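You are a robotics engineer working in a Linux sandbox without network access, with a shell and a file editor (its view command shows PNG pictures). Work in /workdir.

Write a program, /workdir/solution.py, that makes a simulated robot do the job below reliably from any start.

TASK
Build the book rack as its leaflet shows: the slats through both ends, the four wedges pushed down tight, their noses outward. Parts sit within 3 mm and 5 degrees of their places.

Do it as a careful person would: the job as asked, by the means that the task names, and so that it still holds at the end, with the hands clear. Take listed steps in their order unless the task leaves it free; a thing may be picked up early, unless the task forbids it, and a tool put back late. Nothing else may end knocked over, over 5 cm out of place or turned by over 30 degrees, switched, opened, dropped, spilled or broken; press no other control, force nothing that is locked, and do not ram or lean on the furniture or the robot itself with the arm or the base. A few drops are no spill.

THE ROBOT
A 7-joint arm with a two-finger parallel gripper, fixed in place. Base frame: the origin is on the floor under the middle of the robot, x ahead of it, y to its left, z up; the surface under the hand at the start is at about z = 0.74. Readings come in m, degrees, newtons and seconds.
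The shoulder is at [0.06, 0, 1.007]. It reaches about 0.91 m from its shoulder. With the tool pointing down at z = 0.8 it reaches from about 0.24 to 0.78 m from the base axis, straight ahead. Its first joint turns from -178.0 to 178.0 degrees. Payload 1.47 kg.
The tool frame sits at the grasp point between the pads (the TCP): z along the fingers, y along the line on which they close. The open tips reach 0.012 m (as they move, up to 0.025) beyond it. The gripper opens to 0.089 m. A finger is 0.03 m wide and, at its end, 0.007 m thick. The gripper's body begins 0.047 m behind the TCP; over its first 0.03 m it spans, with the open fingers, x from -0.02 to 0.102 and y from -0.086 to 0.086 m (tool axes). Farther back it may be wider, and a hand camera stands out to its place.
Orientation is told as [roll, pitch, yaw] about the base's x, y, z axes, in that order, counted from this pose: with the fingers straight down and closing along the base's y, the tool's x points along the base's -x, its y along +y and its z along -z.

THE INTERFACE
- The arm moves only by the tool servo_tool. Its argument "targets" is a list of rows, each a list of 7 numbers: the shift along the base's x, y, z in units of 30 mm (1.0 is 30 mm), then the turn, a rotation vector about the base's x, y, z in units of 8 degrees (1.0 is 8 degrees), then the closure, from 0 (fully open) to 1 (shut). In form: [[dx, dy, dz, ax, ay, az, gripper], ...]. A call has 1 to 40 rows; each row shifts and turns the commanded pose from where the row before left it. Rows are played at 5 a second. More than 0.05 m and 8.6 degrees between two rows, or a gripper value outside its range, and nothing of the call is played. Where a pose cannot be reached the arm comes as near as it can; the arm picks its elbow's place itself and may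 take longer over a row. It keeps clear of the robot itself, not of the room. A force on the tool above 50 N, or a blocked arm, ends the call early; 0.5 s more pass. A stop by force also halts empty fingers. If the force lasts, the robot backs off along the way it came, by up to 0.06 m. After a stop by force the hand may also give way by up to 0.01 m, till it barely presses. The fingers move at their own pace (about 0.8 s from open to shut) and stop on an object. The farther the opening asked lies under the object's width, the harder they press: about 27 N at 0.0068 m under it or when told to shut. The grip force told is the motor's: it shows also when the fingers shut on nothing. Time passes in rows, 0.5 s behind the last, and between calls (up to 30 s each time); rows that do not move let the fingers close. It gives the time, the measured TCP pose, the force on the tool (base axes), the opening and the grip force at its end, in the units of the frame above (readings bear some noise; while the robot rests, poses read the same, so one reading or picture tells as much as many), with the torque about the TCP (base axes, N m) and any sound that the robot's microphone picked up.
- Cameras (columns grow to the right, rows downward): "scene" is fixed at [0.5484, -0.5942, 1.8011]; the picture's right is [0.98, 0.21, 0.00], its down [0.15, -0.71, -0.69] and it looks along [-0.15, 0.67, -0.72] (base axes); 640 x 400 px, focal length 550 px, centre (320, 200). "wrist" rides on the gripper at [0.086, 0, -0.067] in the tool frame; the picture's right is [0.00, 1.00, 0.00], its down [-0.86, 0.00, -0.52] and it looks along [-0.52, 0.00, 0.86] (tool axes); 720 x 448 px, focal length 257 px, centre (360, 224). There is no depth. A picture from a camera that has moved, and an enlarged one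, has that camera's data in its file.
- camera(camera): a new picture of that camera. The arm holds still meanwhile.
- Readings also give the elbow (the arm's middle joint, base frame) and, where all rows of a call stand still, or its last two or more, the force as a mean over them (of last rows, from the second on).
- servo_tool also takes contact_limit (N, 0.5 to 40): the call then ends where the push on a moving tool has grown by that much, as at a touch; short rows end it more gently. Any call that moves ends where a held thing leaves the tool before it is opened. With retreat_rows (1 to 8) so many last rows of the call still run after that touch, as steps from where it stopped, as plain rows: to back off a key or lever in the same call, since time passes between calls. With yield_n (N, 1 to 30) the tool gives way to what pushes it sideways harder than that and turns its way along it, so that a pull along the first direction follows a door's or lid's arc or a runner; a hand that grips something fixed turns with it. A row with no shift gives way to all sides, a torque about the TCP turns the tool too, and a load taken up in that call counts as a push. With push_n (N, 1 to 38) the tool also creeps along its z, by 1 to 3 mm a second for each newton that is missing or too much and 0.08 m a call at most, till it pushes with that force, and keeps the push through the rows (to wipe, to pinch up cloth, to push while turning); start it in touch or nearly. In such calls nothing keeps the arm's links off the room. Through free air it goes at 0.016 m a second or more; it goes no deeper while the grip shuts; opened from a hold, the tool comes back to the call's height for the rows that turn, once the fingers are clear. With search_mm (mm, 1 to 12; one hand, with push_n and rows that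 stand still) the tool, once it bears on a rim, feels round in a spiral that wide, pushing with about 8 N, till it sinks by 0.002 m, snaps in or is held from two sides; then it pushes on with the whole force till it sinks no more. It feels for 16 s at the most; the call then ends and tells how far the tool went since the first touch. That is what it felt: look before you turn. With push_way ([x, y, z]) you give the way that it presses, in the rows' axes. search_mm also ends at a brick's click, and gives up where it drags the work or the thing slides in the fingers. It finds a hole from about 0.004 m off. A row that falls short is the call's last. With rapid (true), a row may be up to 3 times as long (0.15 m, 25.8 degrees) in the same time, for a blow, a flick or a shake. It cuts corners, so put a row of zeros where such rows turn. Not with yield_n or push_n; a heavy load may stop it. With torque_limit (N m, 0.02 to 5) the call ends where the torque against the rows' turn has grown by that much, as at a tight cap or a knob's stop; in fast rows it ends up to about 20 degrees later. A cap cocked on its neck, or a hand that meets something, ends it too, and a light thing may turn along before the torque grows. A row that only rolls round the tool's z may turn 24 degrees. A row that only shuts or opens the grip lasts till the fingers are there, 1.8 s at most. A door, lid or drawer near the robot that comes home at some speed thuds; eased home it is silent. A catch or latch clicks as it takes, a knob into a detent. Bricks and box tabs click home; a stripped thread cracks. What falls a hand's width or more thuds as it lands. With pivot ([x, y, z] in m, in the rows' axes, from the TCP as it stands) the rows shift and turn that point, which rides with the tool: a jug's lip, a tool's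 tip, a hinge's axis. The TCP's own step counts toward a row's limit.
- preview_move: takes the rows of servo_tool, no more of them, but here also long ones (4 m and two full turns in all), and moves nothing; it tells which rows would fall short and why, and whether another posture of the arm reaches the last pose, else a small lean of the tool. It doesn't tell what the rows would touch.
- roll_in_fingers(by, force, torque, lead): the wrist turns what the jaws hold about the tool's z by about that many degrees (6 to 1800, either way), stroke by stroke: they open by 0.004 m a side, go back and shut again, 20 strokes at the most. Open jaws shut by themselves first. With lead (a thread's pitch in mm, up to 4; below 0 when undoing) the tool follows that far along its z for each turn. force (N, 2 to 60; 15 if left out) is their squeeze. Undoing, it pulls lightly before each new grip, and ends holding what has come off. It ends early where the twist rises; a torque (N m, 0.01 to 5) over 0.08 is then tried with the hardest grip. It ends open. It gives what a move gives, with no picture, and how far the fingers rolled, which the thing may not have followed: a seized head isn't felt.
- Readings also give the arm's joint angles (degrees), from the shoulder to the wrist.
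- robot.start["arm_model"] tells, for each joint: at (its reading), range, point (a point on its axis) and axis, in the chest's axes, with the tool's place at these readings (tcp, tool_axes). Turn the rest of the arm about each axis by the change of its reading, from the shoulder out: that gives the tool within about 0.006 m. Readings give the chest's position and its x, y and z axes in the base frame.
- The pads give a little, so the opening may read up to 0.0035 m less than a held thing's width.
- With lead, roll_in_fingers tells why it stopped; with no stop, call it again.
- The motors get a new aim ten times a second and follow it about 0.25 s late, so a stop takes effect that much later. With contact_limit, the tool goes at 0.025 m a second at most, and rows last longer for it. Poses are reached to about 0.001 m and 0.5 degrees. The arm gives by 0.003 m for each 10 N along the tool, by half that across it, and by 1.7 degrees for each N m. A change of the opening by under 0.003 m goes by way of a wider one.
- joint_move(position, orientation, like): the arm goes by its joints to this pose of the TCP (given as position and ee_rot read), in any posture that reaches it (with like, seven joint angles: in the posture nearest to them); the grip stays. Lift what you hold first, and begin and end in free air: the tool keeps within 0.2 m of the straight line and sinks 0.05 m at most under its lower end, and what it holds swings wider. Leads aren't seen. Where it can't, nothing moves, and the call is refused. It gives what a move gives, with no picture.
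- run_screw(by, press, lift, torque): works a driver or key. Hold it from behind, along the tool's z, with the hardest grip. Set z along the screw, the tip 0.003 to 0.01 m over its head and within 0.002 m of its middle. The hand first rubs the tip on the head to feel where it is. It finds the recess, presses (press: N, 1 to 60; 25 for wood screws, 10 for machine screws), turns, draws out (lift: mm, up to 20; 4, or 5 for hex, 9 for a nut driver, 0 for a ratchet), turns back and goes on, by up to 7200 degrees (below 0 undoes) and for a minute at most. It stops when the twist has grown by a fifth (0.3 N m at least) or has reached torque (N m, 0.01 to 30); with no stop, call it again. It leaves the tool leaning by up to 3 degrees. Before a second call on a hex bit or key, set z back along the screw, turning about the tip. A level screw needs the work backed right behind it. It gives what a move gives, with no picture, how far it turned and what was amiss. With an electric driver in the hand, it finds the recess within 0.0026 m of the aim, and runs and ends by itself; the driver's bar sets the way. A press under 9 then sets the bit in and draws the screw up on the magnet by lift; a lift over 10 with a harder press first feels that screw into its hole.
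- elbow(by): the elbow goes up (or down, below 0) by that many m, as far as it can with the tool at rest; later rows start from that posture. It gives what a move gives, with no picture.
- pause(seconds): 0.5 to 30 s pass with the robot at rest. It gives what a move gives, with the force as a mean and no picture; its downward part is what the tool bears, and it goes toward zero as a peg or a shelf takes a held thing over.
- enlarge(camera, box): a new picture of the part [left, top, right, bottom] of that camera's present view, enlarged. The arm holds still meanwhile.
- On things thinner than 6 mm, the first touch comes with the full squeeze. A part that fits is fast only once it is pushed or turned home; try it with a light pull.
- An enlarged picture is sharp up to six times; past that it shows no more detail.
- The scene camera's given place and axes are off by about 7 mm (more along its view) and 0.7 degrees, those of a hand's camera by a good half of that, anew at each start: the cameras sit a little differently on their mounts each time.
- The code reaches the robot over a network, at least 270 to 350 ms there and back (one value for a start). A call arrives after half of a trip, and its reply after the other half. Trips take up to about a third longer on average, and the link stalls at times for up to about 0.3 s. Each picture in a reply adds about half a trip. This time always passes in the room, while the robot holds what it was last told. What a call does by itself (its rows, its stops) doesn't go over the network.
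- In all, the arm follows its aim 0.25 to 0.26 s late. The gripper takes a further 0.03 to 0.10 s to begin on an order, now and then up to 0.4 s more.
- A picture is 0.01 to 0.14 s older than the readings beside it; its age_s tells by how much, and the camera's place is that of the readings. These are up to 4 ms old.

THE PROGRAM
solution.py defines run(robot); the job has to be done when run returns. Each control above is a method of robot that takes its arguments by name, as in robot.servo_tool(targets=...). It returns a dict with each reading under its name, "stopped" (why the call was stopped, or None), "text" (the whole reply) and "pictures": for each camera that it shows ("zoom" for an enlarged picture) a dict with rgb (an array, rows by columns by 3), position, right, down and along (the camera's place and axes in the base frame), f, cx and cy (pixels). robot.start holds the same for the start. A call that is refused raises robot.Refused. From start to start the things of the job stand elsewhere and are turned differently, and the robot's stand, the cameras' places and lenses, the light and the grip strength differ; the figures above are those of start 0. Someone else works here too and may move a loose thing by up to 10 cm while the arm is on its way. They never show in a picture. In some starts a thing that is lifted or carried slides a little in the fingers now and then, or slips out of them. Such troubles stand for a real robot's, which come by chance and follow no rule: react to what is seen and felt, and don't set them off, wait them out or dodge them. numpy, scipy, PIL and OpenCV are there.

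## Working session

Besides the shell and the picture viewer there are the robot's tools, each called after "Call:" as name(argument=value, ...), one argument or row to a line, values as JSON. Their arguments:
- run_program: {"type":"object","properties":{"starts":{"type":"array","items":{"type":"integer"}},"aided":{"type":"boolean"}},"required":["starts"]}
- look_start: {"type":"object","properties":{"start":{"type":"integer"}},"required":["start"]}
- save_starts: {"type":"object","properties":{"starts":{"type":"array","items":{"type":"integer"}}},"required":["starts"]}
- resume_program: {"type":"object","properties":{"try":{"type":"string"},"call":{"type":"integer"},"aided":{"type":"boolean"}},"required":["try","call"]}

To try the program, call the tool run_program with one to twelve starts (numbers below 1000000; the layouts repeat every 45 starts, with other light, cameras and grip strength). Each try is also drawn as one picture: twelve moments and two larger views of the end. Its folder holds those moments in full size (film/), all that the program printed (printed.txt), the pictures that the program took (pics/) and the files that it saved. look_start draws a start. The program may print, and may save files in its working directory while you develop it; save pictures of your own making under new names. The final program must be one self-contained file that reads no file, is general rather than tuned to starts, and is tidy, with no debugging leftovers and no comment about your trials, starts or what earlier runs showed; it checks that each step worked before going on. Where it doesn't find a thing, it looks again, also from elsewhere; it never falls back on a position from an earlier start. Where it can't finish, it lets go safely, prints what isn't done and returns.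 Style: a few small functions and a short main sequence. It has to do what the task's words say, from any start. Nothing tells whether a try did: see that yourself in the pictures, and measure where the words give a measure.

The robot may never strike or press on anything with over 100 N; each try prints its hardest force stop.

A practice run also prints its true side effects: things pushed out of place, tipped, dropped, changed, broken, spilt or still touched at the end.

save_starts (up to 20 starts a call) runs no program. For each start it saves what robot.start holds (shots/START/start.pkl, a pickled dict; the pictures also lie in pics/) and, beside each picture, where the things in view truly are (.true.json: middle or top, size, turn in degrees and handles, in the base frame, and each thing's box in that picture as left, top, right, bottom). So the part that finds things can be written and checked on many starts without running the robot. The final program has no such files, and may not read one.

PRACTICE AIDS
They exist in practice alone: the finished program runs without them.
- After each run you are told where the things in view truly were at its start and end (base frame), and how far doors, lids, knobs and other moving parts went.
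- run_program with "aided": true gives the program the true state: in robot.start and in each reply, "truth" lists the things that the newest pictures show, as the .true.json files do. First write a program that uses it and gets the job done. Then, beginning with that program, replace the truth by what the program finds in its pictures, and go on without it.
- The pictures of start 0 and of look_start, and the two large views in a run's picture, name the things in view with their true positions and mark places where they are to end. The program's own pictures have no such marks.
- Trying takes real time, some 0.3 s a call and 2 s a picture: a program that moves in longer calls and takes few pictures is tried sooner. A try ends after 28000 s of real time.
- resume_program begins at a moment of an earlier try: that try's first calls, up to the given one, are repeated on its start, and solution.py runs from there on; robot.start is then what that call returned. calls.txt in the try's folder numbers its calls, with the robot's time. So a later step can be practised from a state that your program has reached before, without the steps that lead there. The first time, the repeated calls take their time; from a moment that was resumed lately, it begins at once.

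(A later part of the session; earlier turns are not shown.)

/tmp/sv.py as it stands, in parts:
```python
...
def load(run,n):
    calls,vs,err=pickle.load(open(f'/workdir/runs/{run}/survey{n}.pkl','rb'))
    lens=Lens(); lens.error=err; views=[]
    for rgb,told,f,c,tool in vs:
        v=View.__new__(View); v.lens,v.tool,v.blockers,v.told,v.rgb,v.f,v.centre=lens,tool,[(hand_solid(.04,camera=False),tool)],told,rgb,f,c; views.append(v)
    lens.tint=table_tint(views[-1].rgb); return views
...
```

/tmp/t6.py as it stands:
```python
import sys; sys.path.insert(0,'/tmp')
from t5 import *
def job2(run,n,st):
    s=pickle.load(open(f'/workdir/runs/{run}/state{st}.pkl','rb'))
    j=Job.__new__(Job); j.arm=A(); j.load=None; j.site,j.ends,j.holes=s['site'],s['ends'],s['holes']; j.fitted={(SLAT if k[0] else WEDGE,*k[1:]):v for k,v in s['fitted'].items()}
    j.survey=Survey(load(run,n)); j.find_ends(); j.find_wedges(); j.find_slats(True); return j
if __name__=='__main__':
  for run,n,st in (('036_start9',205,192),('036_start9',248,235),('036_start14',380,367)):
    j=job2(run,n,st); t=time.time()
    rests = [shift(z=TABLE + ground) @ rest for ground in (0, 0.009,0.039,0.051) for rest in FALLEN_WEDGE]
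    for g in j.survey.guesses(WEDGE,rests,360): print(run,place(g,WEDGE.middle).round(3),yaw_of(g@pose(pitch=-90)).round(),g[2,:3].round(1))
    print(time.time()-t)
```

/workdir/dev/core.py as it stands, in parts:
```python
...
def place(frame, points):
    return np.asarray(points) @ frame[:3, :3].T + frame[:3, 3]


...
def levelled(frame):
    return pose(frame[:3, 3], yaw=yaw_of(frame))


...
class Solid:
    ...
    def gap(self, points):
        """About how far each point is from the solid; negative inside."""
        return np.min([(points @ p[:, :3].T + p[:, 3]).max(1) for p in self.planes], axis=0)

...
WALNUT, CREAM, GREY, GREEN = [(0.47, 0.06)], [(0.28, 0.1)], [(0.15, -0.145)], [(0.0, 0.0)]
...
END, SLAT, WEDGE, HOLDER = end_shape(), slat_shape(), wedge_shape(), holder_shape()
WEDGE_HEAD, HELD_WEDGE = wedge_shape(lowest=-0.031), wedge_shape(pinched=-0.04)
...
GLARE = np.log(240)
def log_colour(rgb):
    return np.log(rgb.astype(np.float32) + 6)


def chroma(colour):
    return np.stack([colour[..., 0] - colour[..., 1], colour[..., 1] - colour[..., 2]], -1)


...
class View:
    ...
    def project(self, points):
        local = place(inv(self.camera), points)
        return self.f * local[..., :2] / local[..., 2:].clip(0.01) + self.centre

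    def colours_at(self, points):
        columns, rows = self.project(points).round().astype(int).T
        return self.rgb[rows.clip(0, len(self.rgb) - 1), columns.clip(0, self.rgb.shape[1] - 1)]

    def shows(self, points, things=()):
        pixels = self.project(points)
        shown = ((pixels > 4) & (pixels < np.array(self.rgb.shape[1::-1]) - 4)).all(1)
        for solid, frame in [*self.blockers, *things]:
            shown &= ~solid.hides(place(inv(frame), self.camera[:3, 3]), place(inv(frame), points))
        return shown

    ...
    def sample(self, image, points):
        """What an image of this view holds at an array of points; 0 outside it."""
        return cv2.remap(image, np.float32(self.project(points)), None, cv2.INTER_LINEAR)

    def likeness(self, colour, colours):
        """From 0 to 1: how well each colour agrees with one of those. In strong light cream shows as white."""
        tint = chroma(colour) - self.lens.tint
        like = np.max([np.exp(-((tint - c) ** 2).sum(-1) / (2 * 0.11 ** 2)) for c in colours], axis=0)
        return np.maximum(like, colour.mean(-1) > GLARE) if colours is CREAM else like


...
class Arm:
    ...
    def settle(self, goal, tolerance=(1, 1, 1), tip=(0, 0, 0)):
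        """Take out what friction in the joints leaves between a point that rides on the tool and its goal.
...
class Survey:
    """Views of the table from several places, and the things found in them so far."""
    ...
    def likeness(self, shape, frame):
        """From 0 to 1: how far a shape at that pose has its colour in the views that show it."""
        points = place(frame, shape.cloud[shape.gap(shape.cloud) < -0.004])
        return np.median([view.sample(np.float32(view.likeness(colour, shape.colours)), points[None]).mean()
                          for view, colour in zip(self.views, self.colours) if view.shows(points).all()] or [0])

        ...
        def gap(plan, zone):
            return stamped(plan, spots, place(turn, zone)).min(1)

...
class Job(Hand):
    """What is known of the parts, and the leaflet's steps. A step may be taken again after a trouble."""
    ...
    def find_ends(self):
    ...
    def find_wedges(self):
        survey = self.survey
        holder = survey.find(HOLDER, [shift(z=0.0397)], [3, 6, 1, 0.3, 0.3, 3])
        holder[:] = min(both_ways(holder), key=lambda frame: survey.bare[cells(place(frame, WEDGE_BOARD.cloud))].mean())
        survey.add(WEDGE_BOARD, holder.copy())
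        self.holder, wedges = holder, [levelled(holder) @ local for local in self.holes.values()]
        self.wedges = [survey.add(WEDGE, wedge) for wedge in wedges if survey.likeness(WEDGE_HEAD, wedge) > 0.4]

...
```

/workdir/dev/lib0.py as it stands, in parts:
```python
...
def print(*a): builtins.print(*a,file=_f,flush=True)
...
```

```bash
cd /workdir; cp /tmp/core_066.py solution.py; awk '/POOR GRIP/{f=1} f{print; n++} n>48{exit}' runs/069_start496/log.txt | cut -c1-170
```

```text
   POOR GRIP 0.012 25
   route z 918..922..922 goal [ 519.5 127.4 881.7 -236.5 -24.3 0. ] turn -12 bend 0
   fit 41 a wedge 0.68 off [-1. 0.1 0. -0.1 0. 0.1] pose [500.1 157. 813.9 -0.1 -0.7 -56.4]
  > draw_wedge c169
   drawn [0.02, -0.16, -0.06]
   held: width 0.0119 grip 21.4 [-23. 0. -2. 180. 0. -0.]
 > insert_wedge 0 -1 c170
  > carry [524.4 414.4 895.3 -0. -0. -44.5] c170
   route z 862..893..893 goal [ 540.8 398.3 893.4 -224.5 0.  0. ] turn 12 bend 40
   fit 42 a wedge 0.29 off [ 0.2 -0.2 -0.4 -0.3 -0.2 0.1] pose [524.9 414.1 894. -0.7 -0.1 -44.6]
   fit 43 a wedge 0.35 off [ 4.3 -0.1 -8.7 -0.2 -0.9 0. ] pose [527.8 411.2 885.6 -0.6 -0.8 -44.6]
   fit 44 a wedge 0.63 off [ 7.7 0.3 -13.8 0.1 -6.4 -0. ] pose [530.5 409.1 880.6 -0.3 -6.3 -44.6]
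   fit 45 a wedge 0.61 off [ 5.1 0.3 -8.1 0.1 -2.7 -0. ] pose [528. 411.5 884.3 -0.4 -8.6 -44.6]
   fit 46 a wedge 0.36 off [ 5.4 -0.2 -7.7 -0.2 -1.2 0.1] pose [529.3 409.7 888.5 -0.7 5. -44.6]
   fit 47 an end 0.72 off [-0.2 0.3 -0. 0. -0. 0. ] pose [473.4 417.7 740.3 0. 0. 135.5]
   fit 48 a slat 0.50 off [-0.1 0. -0.5 -0. -0.3 0.1] pose [432.9 503.7 784.7 -0. -0.4 -44.4]
   fit 49 a wedge 0.61 off [ 0.7 0. 0.4 0.1 -0.9 0. ] pose [505.5 434.9 861.7 -0. -0.8 -44.5]
   fit 50 a wedge 0.63 off [ 0.1 0. 0. 0. -3.3 0. ] pose [505.1 435.3 861.4 -0. -3.1 -44.5]
   fit 51 a wedge 0.75 off [ -6.4 0.1 -4. 0.1 -13.2 0. ] pose [500.6 439.9 857.4 0. -13.1 -44.5]
   fit 52 a wedge 0.59 off [ 0.5 0.3 1.5 0.1 -2.7 0. ] pose [505.2 435.6 861.3 0.1 -8.6 -44.5]
   fit 53 a wedge 0.63 off [ 5. 0.1 -7.6 0. -4.7 0. ] pose [508.5 432.1 854.8 -0. 1.5 -44.6]
   fit 54 a slat 0.55 off [-0. 0.9 0. -0. -0. 0. ] pose [433.6 504.4 784.7 -0.1 -0.4 -44.4]
  > feed [505. 434.7 859.4 -0. -0. -44.5] c177
REFUSED servo_tool row 1 steps farther than a row can; nothing moved
PRINT the first wedge: a move was refused: row 1 steps farther than a row can; nothing moved
> let_go a move was refused: row 1 steps farther than a row can; nothing moved c178
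 > stow [500.1 157. 813.9 -0.1 -0.7 -56.4] c178
  > carry [499.9 157.3 846.8 -0.1 -0.7 -56.4] c178
   route z 969..969..883 goal [ 513.7 136. 855.5 -236.5 -19.  0.3] turn -12 bend 40
   c180 t345 servo 19 {} at [513.4 150.2 882.4] [0.3, -13.5, 124.9] F [1.0, -2.8, 0.3]  w 0.0001 stopped in row 16: the held thing left the tool 
> look_around 1 c182
   survey end 0.66 end 0.63 holder 0.57 board 0.61 | t373
   ends [467.7 422.8 740.4 0. 0. 137. ] [177. 427.6 740.9 0. 0. -74.5] slats wedges 3
> fit_wedge 0 -1 c195
   route z 1090..1090..918 goal [ 513.6 425.1 884.4 -223. -0. -0. ] turn -88 bend 0
   fit 55 an end 0.73 off [ 0. -0.5 0. 0. 0. -0.1] pose [468. 423.2 740.4 0. 0. 136.9]
   fit 56 a wedge 0.25 off [-0. 0.7 -0.2 -0.1 0. -0. ] pose [497.5 441.7 825. -0.1 -0. -43.1]
   fit 57 a wedge 0.22 off [-0.4 -1.2 1. -0.1 0. -0.2] pose [496. 440.6 836.2 -0.1 -0. -43.3]
   fit 58 a wedge 0.18 off [-0.2 0.1 1.2 0.1 0. -0. ] pose [497. 441.4 846.4 0.1 -0. -43.1]
 > retrieve_wedge c199
  > find_fallen_wedge c199
   > study_wedge [0.48403527 0.28395145 0.76050718] c199
   route z 918..918..918 goal [ 499.8 260.7 891.1 -236.2 -0.  0. ] turn -13 bend 0
   route z 918..918..918 goal [ 507.3 299.7 891.1 -146.2 -0.  0. ] turn 90 bend 0
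   route z 918..922..922 goal [500.5 259.2 890.7 -56.2 25. 0. ] turn 90 bend 0
   cream 1179 c206
   studied wedge 0.64 wedge 0.44 wedge 0.73 wedge 0.35 wedge 0.62 wedge 0.37 wedge 0.40 wedge 0.44 [467.4 307.6 749.6 -20.8 -89.4 -28.8]
  > park_wedge [467.4 307.5 749. -49.5 -90. 0. ] c206
   > pick a wedge [467.4 307.5 749. -49.5 -90. 0. ] c206
```

```bash
cd /workdir; awk '/POOR GRIP/{f=1} f{print; n++} n>75{exit}' runs/069_start512/log.txt | grep -v "route z" | cut -c1-170
```

```text
   POOR GRIP 0.012 25
   fit 53 a wedge 0.67 off [-0.9 0.3 0.3 -0.2 0. 0.2] pose [433.9 105.8 814.3 -0.2 -0.7 -51.2]
  > draw_wedge c368
   drawn [0.24, -0.19, -0.3]
   held: width 0.0119 grip 25.8 [-23. 0. -2. 180. 0. -0.]
 > insert_wedge 0 -1 c369
  > carry [ 214.7 392.2 896.5 0.1 -0. -173.2] c369
   fit 54 a wedge 0.29 off [ 1. -0.2 -1.7 -0.3 -0.4 0.1] pose [ 213.6 392.4 895.2 -0.2 -0.4 -173.1]
   fit 55 a wedge 0.33 off [-2.2 0.1 9.4 0. 6.3 -0. ] pose [ 216.8 392.6 906.3 0.1 6.2 -173.2]
   fit 56 a wedge 0.48 off [ 7.2 -0.2 -0. -0.1 -1.2 0. ] pose [ 207.4 391.7 896.9 -0.1 -1.3 -173.1]
   fit 57 a wedge 0.57 off [ 3. -0.2 -4.9 -0.1 -2.6 0. ] pose [ 212.8 392.3 889.9 -0.1 -8.7 -173.1]
   fit 58 a wedge 0.39 off [ 4.4 -0.2 -2.8 -0.3 -2.3 0.1] pose [ 208.6 391.8 896. -0.2 3.7 -173.1]
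   fit 59 an end 0.75 off [ 0. -0.4 -0.1 0. 0. -0.1] pose [249.5 428.9 741.3 -0.1 0.1 6.7]
   fit 60 a slat 0.45 off [-1.1 -0.2 -0.2 0. -0.1 0.2] pose [ 342.9 406.9 786.1 0.1 -0.2 -173.1]
   c376 t930 servo 8 {} at [219.6 395.1 869.4] [0.4, -8.7, 7.1] F [-4.8, -1.9, 11.5] [-5.44, -1.57, 12.51] w 0.0119  
   fit 61 a wedge 0.42 off [ 0.6 0.3 -1.9 0.3 -0.1 -0.1] pose [ 240.8 397.8 865.3 -0.2 -0. -172.8]
   fit 62 a wedge 0.49 off [ 3.6 0.4 -4.2 0.4 -1.7 -0.1] pose [ 238. 397.3 863.1 -0.1 -1.6 -172.8]
   fit 63 a wedge 0.64 off [ 6.5 0.5 -10.4 0.5 -4.2 -0.1] pose [ 235.1 396.9 856.8 -0.1 -4.1 -172.8]
   fit 64 a wedge 0.49 off [ 1.3 0.3 0.6 0.4 -1.1 -0.1] pose [ 241.5 397.8 865.8 -0.1 -7. -172.8]
   fit 65 a wedge 0.41 off [ 1.6 0.2 -0.1 0.2 -0.6 -0. ] pose [ 238.5 397.5 868.9 -0.3 5.5 -172.8]
   fit 66 a slat 0.75 off [-0. -1.9 -0. 0. -0. -0.1] pose [ 342.6 408.8 786.  0.1 -0.2 -173.2]
  > feed [ 243.1 396.9 860.4 0.1 -0.1 -173.3] c377
   c378 t932 servo 5 {'cont': 3} at [219.8 395. 868.9] [0.4, -8.7, 7.1] F [-1.2, -0.1, 1.3]  w 0.0119 stopped in row 3: TOUCH 
   c379 t934 servo 6 {'push': 2} at [220.1 393.3 868.3] [0.5, -8.8, 7.0] F [0.5, -0.2, 1.6]  w 0.0119  
   c380 t935 servo 4 {'cont': 3} at [219.8 393.3 868. ] [0.4, -8.7, 7.1] F [0.8, 0.3, 1.3]  w 0.0119 stopped in row 3: TOUCH 
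   c381 t938 servo 7 {'push': 2} at [219.4 394.6 867.9] [0.4, -8.8, 7.1] F [-0.1, -0.1, 1.2]  w 0.0119  
   c382 t939 servo 4 {'cont': 3} at [219.5 395.7 867.7] [0.4, -8.7, 7.1] F [-1.7, 0.2, 1.6]  w 0.0119 stopped in row 3: TOUCH 
   c383 t942 servo 11 {'push': 2} at [220. 391.5 867.3] [0.4, -8.7, 7.1] F [0.2, -0.4, 1.6]  w 0.0119  
   c384 t943 servo 4 {'cont': 3} at [219.6 391.5 866.9] [0.4, -8.7, 7.1] F [-0.9, -0.6, 1.1]  w 0.0119 stopped in row 3: TOUCH 
   c385 t947 servo 14 {'push': 2} at [219.1 396.6 866.4] [0.3, -8.7, 7.1] F [-1.0, 0.3, 0.4]  w 0.0119  
   c386 t948 servo 4 {'cont': 3} at [219. 396.9 866.1] [0.4, -8.8, 7.1] F [-0.5, -0.3, 0.2]  w 0.0119 stopped in row 3: TOUCH 
  > carry [ 214.7 391.8 896.4 0.1 -0.1 -173.3] c387
   fit 67 a wedge 0.56 off [ 0.9 -0.4 -2.9 -0.3 -0.7 0. ] pose [ 213.2 391.3 892.9 -0.3 -0.8 -173.3]
   fit 68 a wedge 0.57 off [ 2.3 -0.4 -2.1 -0.2 -1.9 0. ] pose [ 211.8 391.2 893.7 -0.2 -2. -173.3]
   fit 69 a wedge 0.50 off [ -0.1 -0.3 -3.4 -0.2 -10.7 0.1] pose [ 214.2 391.4 892.4 -0.1 -10.8 -173.3]
   fit 70 a wedge 0.53 off [ 2.3 -0.3 -1.1 -0.2 -3.1 0. ] pose [ 212. 391.1 893.6 -0.1 -9.2 -173.3]
   fit 71 a wedge 0.47 off [ 2.8 -0.4 -2.8 -0.3 -2.7 0. ] pose [ 211.2 391.1 894. -0.3 3.2 -173.3]
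   fit 72 an end 0.74 off [ 8.3 0. -0. 0. 0.1 2.2] pose [257.7 429.9 741.3 -0. 0.2 8.9]
   fit 73 a slat 0.41 off [-3.3 0.1 -1.1 0. -0.7 -0.4] pose [ 354.1 411.5 785.  0.1 -0.8 -171.5]
   fit 74 a wedge 0.54 off [ 0. 0.1 0.1 0.1 -0. 0. ] pose [ 254. 396. 861.  0. -0.1 -171.1]
   fit 75 a wedge 0.56 off [ 1.4 0.1 0.8 0.1 -1.3 0. ] pose [ 252.6 395.7 861.8 0.1 -1.4 -171.1]
   fit 76 a wedge 0.57 off [-3. 0.1 -4. 0.2 -9.5 0. ] pose [ 257. 396.4 857.  0.2 -9.6 -171.1]
   fit 77 a wedge 0.58 off [ 1.8 -0.1 2. -0. -2.5 0. ] pose [ 252.5 395.9 861.9 -0.1 -8.6 -171.1]
   fit 78 a wedge 0.66 off [ 5.5 0.1 -8.3 0.2 -3.9 0.1] pose [ 249.3 395.2 853.3 0.1 2. -171.1]
   fit 79 a slat 0.33 off [-0. 1.1 0. -0. 0. 0.1] pose [ 354.3 410.5 785.  0.1 -0.8 -171.5]
  > feed [ 253.8 396.8 860.6 0. -0.2 -171.1] c394
   c399 t967 servo 6 {'cont': 3} at [243.2 395.5 877.5] [0.3, -11.4, 8.8] F [0.3, -0.3, -0.1]  w 0.0119 stopped in row 4: TOUCH 
   c400 t969 servo 6 {'push': 2} at [243.6 392.8 876. ] [0.0, -11.2, 9.0] F [-2.5, -0.2, 1.0]  w 0.0119  
   c401 t971 servo 3 {'cont': 3} at [244.3 393.3 875. ] [0.0, -11.2, 9.0] F [-0.2, 0.5, -0.5]  w 0.0119 stopped in row 2: TOUCH 
   c402 t974 servo 10 {'push': 2} at [243.2 396.8 871.5] [0.0, -11.2, 9.0] F [-1.3, -1.1, 1.3]  w 0.0119  
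   c403 t975 servo 2 {'cont': 3} at [243.7 396.8 870.3] [0.0, -11.2, 9.0] F [-0.4, -0.2, -0.2]  w 0.0119 stopped in row 2: TOUCH 
   c404 t977 servo 7 {'cont': 4} at [243.3 396.9 868. ] [0.0, -11.2, 9.0] F [0.3, 1.0, 1.0]  w 0.0119 stopped in row 5: TOUCH 
 > press [ 252.9 398.3 846.2 0.2 -0.2 -171. ] [ 254.2 396. 826.2 0. -0.2 -171.1] c406
   c409 t987 servo 14 {'push': 1} at [231.6 394.7 866.7] [0.3, 0.1, 8.9] F [-0.4, 0.6, 0.2] [0.02, -0.12, -0.01] w 0.0  
   c410 t991 servo 14 {'push': 1} at [231.4 394. 860. ] [0.2, 0.1, 8.9] F [0.1, 0.3, 0.4] [-0.1, -0.09, 0.02] w 0.0  
   c411 t994 servo 14 {'push': 1.3} at [231.5 394.5 853.1] [0.3, 0.1, 8.9] F [0.3, 0.1, -0.7] [0.05, -0.05, 0.06] w 0.0  
   c412 t998 servo 14 {'push': 1.6} at [231.4 393.9 843.1] [0.3, 0.1, 8.9] F [0.1, 0.0, -1.5] [0.05, 0.0, -0.05] w 0.0  
PRINT the first wedge: the wedge does not sit as it should
> let_go the wedge does not sit as it should c413
> look_around 4 c415
   survey end 0.58 end 0.26 end 0.62 holder 0.58 board 0.63 | t1032
   ends [275.8 432.7 741.5 0. 0. 14.1] [ 402.4 219.3 749.2 0.  0. -133.4] slats wedges 2
> fit_wedge 0 -1 c432
   fit 80 an end 0.72 off [ 0.4 -0.4 -0.1 -0.1 0. -0.5] pose [276.2 432.3 741.3 -0.1 0. 13.7]
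   fit 81 a wedge 0.10 off [ 0.9 0. -5. -0. 0. -0. ] pose [ 274.5 398. 821.2 0. -0. -166.3]
   fit 82 a wedge 0.23 off [-0.2 0.5 -0.1 -0.1 0. -0. ] pose [ 275.7 397.8 836.1 0. -0. -166.4]
   fit 83 a wedge 0.15 off [-0.1 0.3 0.6 -0. -0. 0.1] pose [ 275.6 398. 846.8 0. -0. -166.2]
 > retrieve_wedge c436
  > find_fallen_wedge c436
   > study_wedge [0.25206001 0.396      0.79350718] c436
```

```bash
cd /workdir
grep -E "^   ends|PRINT" runs/069_start512/log.txt | sed -E 's/ends.*wedges/wedges/' | tr '\n' ';' | cut -c1-900; echo; ls runs/069_start512/survey*.pkl | xargs -n1 basename | tr '\n' ' '; cat > /tmp/t33.py <<'EOF'
import sys; sys.path.insert(0,'/tmp')
from t8 import *
def mk(run,n):
    ns=lambda p:sorted(int(re.findall(r'(\d+)\.pkl',f)[0]) for f in glob.glob(f'/workdir/runs/{run}/{p}*.pkl'))
    s=pickle.load(open(f'/workdir/runs/{run}/state{max(k for k in ns("state") if k<n)}.pkl','rb'))
    j=Job.__new__(Job); j.arm=A(); j.load=None; j.site,j.ends,j.holes=s['site'],s['ends'],s['holes']; j.fitted={(SLAT if k[0] else WEDGE,*k[1:]):v for k,v in s['fitted'].items()}
    j.survey=Survey(load(run,n)); j.find_ends(); j.find_wedges(); return j
def surveys(run): return sorted(int(re.findall(r'(\d+)\.pkl',f)[0]) for f in glob.glob(f'/workdir/runs/{run}/survey*.pkl'))
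if __name__=='__main__':
    run='069_start512'; n=surveys(run)[4]; j=mk(run,n); ims=[]; print(n)
    for y,l in j.holes.items():
        w=levelled(j.holder)@l; pts=place(w,WEDGE_HEAD.cloud[WEDGE_HEAD.gap(WEDGE_HEAD.cloud)<-.004])
        print(y,[(round(float(v.sample(np.float32(v.likeness(c,CREAM)),pts[None]).mean()),2),np.round(chroma(log_colour(v.colours_at(pts)).mean(0))-v.lens.tint,2).tolist(),int(v.colours_at(pts).mean())) for v,c in zip(j.survey.views,j.survey.colours) if v.shows(pts).all()])
    for v in j.survey.views:
        x,y=v.project(j.holder[:3,3]).astype(int); ims.append(cv2.resize(cv2.copyMakeBorder(v.rgb,200,200,200,200,0)[max(y+120,0):y+280,max(x+120,0):x+280,::-1],(320,320),interpolation=cv2.INTER_CUBIC) if -100<x<800 else np.zeros((320,320,3),np.uint8))
    cv2.imwrite('/tmp/m.png',np.hstack(ims))
EOF
rm -f /tmp/m.png; python3 /tmp/t33.py
```

```text
   wedges 2;   wedges 2;   wedges 2;   wedges 2;   wedges 2;PRINT the first wedge: a wedge is not to be seen;   wedges 2;PRINT the first wedge: a wedge is not to be seen;   wedges 3;PRINT the first wedge: a wedge is not to be seen;   wedges 4;PRINT the first wedge: the wedge does not sit as it should;   wedges 2;   wedges 1;PRINT the first wedge: a wedge is not to be seen;   wedges 3;PRINT the first wedge: a wedge is not to be seen;   wedges 3;PRINT the first wedge: a wedge is not to be seen;   wedges 3;PRINT the first wedge: a wedge is not to be seen;   wedges 2;PRINT the first wedge: a wedge is not to be seen;   wedges 2;PRINT the first wedge: a wedge is not to be seen;PRINT Not done: the first wedge, the second wedge, the second end, the third wedge, the fourth wedge, tightening the wedges;

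survey109.pkl survey13.pkl survey153.pkl survey217.pkl survey287.pkl survey353.pkl survey36.pkl survey432.pkl survey512.pkl survey531.pkl survey602.pkl survey66.pkl survey675.pkl survey748.pkl survey819.pkl 153
-0.0825 [(0.68, [0.2199999988079071, 0.03999999910593033], 192), (0.77, [0.28999999165534973, 0.12999999523162842], 157), (0.73, [0.2199999988079071, 0.03999999910593033], 188)]
-0.0275 [(0.63, [0.20000000298023224, 0.019999999552965164], 205), (0.49, [0.1899999976158142, 0.0], 205), (0.59, [0.20000000298023224, 0.019999999552965164], 193)]
0.0275 [(0.19, [0.18000000715255737, -0.09000000357627869], 213), (0.59, [0.20000000298023224, 0.019999999552965164], 201), (0.25, [0.18000000715255737, -0.07000000029802322], 200)]
0.0825 [(0.13, [0.17000000178813934, -0.10999999940395355], 214), (0.61, [0.20000000298023224, 0.019999999552965164], 202), (0.24, [0.18000000715255737, -0.07000000029802322], 202)]
```

View /tmp/m.png

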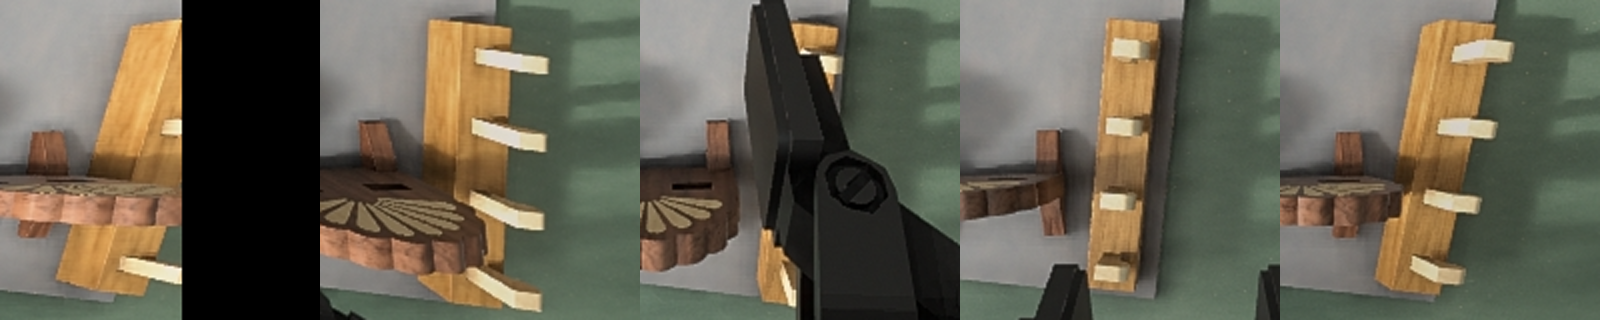

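```bash
cd /workdir
cat > /tmp/t34.py <<'EOF'
import sys; sys.path.insert(0,'/tmp')
from t33 import *
from multiprocessing import Pool
def f(c):
    try: j=mk(*c[:2]); return c,(j.holder,j.ends,j.holes,j.survey.things)
    except Exception as e: return c,None
if __name__=='__main__':
    cs=[]
    for d in sorted(sum((glob.glob('/workdir/runs/'+p) for p in ('055*','057*','06[3-6]_*','069*')),[])):
        run=d.split('/')[-1]; L=open(d+'/log.txt').read(); sv=surveys(run)
        m=re.search(r'> stand_first_end c(\d+)',L)
        if m: cs.append((run,max(n for n in sv if n<=int(m[1])),1))
        m=re.search(r'> tighten c(\d+)',L)
        if m: cs.append((run,max(n for n in sv if n<=int(m[1])),0))
    cs+=[('069_start512',n,1) for n in (66,109,153,217,287,353)]
    names={id(v):k for k,v in vars(core).items() if isinstance(v,Shape)} if 'core' in dir() else None
    R={c:r[:3] for c,r in Pool(2).imap(f,cs) if r}
    pickle.dump(R,open('/tmp/holders.pkl','wb')); print(len(cs),len(R))
EOF
sed -i 's/,j.survey.things)/)/; /names=/d' /tmp/t34.py; time timeout 570 python3 /tmp/t34.py; cat /tmp/sv.py
```

```text
116 116
import sys,pickle,cv2,numpy as np
sys.path.insert(0,'/workdir/dev'); import core,viz
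from core import *
def load(run,n):
    calls,vs,err=pickle.load(open(f'/workdir/runs/{run}/survey{n}.pkl','rb'))
    lens=Lens(); lens.error=err; views=[]
    for rgb,told,f,c,tool in vs:
        v=View.__new__(View); v.lens,v.tool,v.blockers,v.told,v.rgb,v.f,v.centre=lens,tool,[(hand_solid(.04,camera=False),tool)],told,rgb,f,c; views.append(v)
    lens.tint=table_tint(views[-1].rgb); return views
if __name__=='__main__':
    viz.sheet([v.rgb[...,::-1] for v in load(sys.argv[1],sys.argv[2])],2,720,448)
real	4m12.879s
user	8m13.333s
sys	0m3.463s
```

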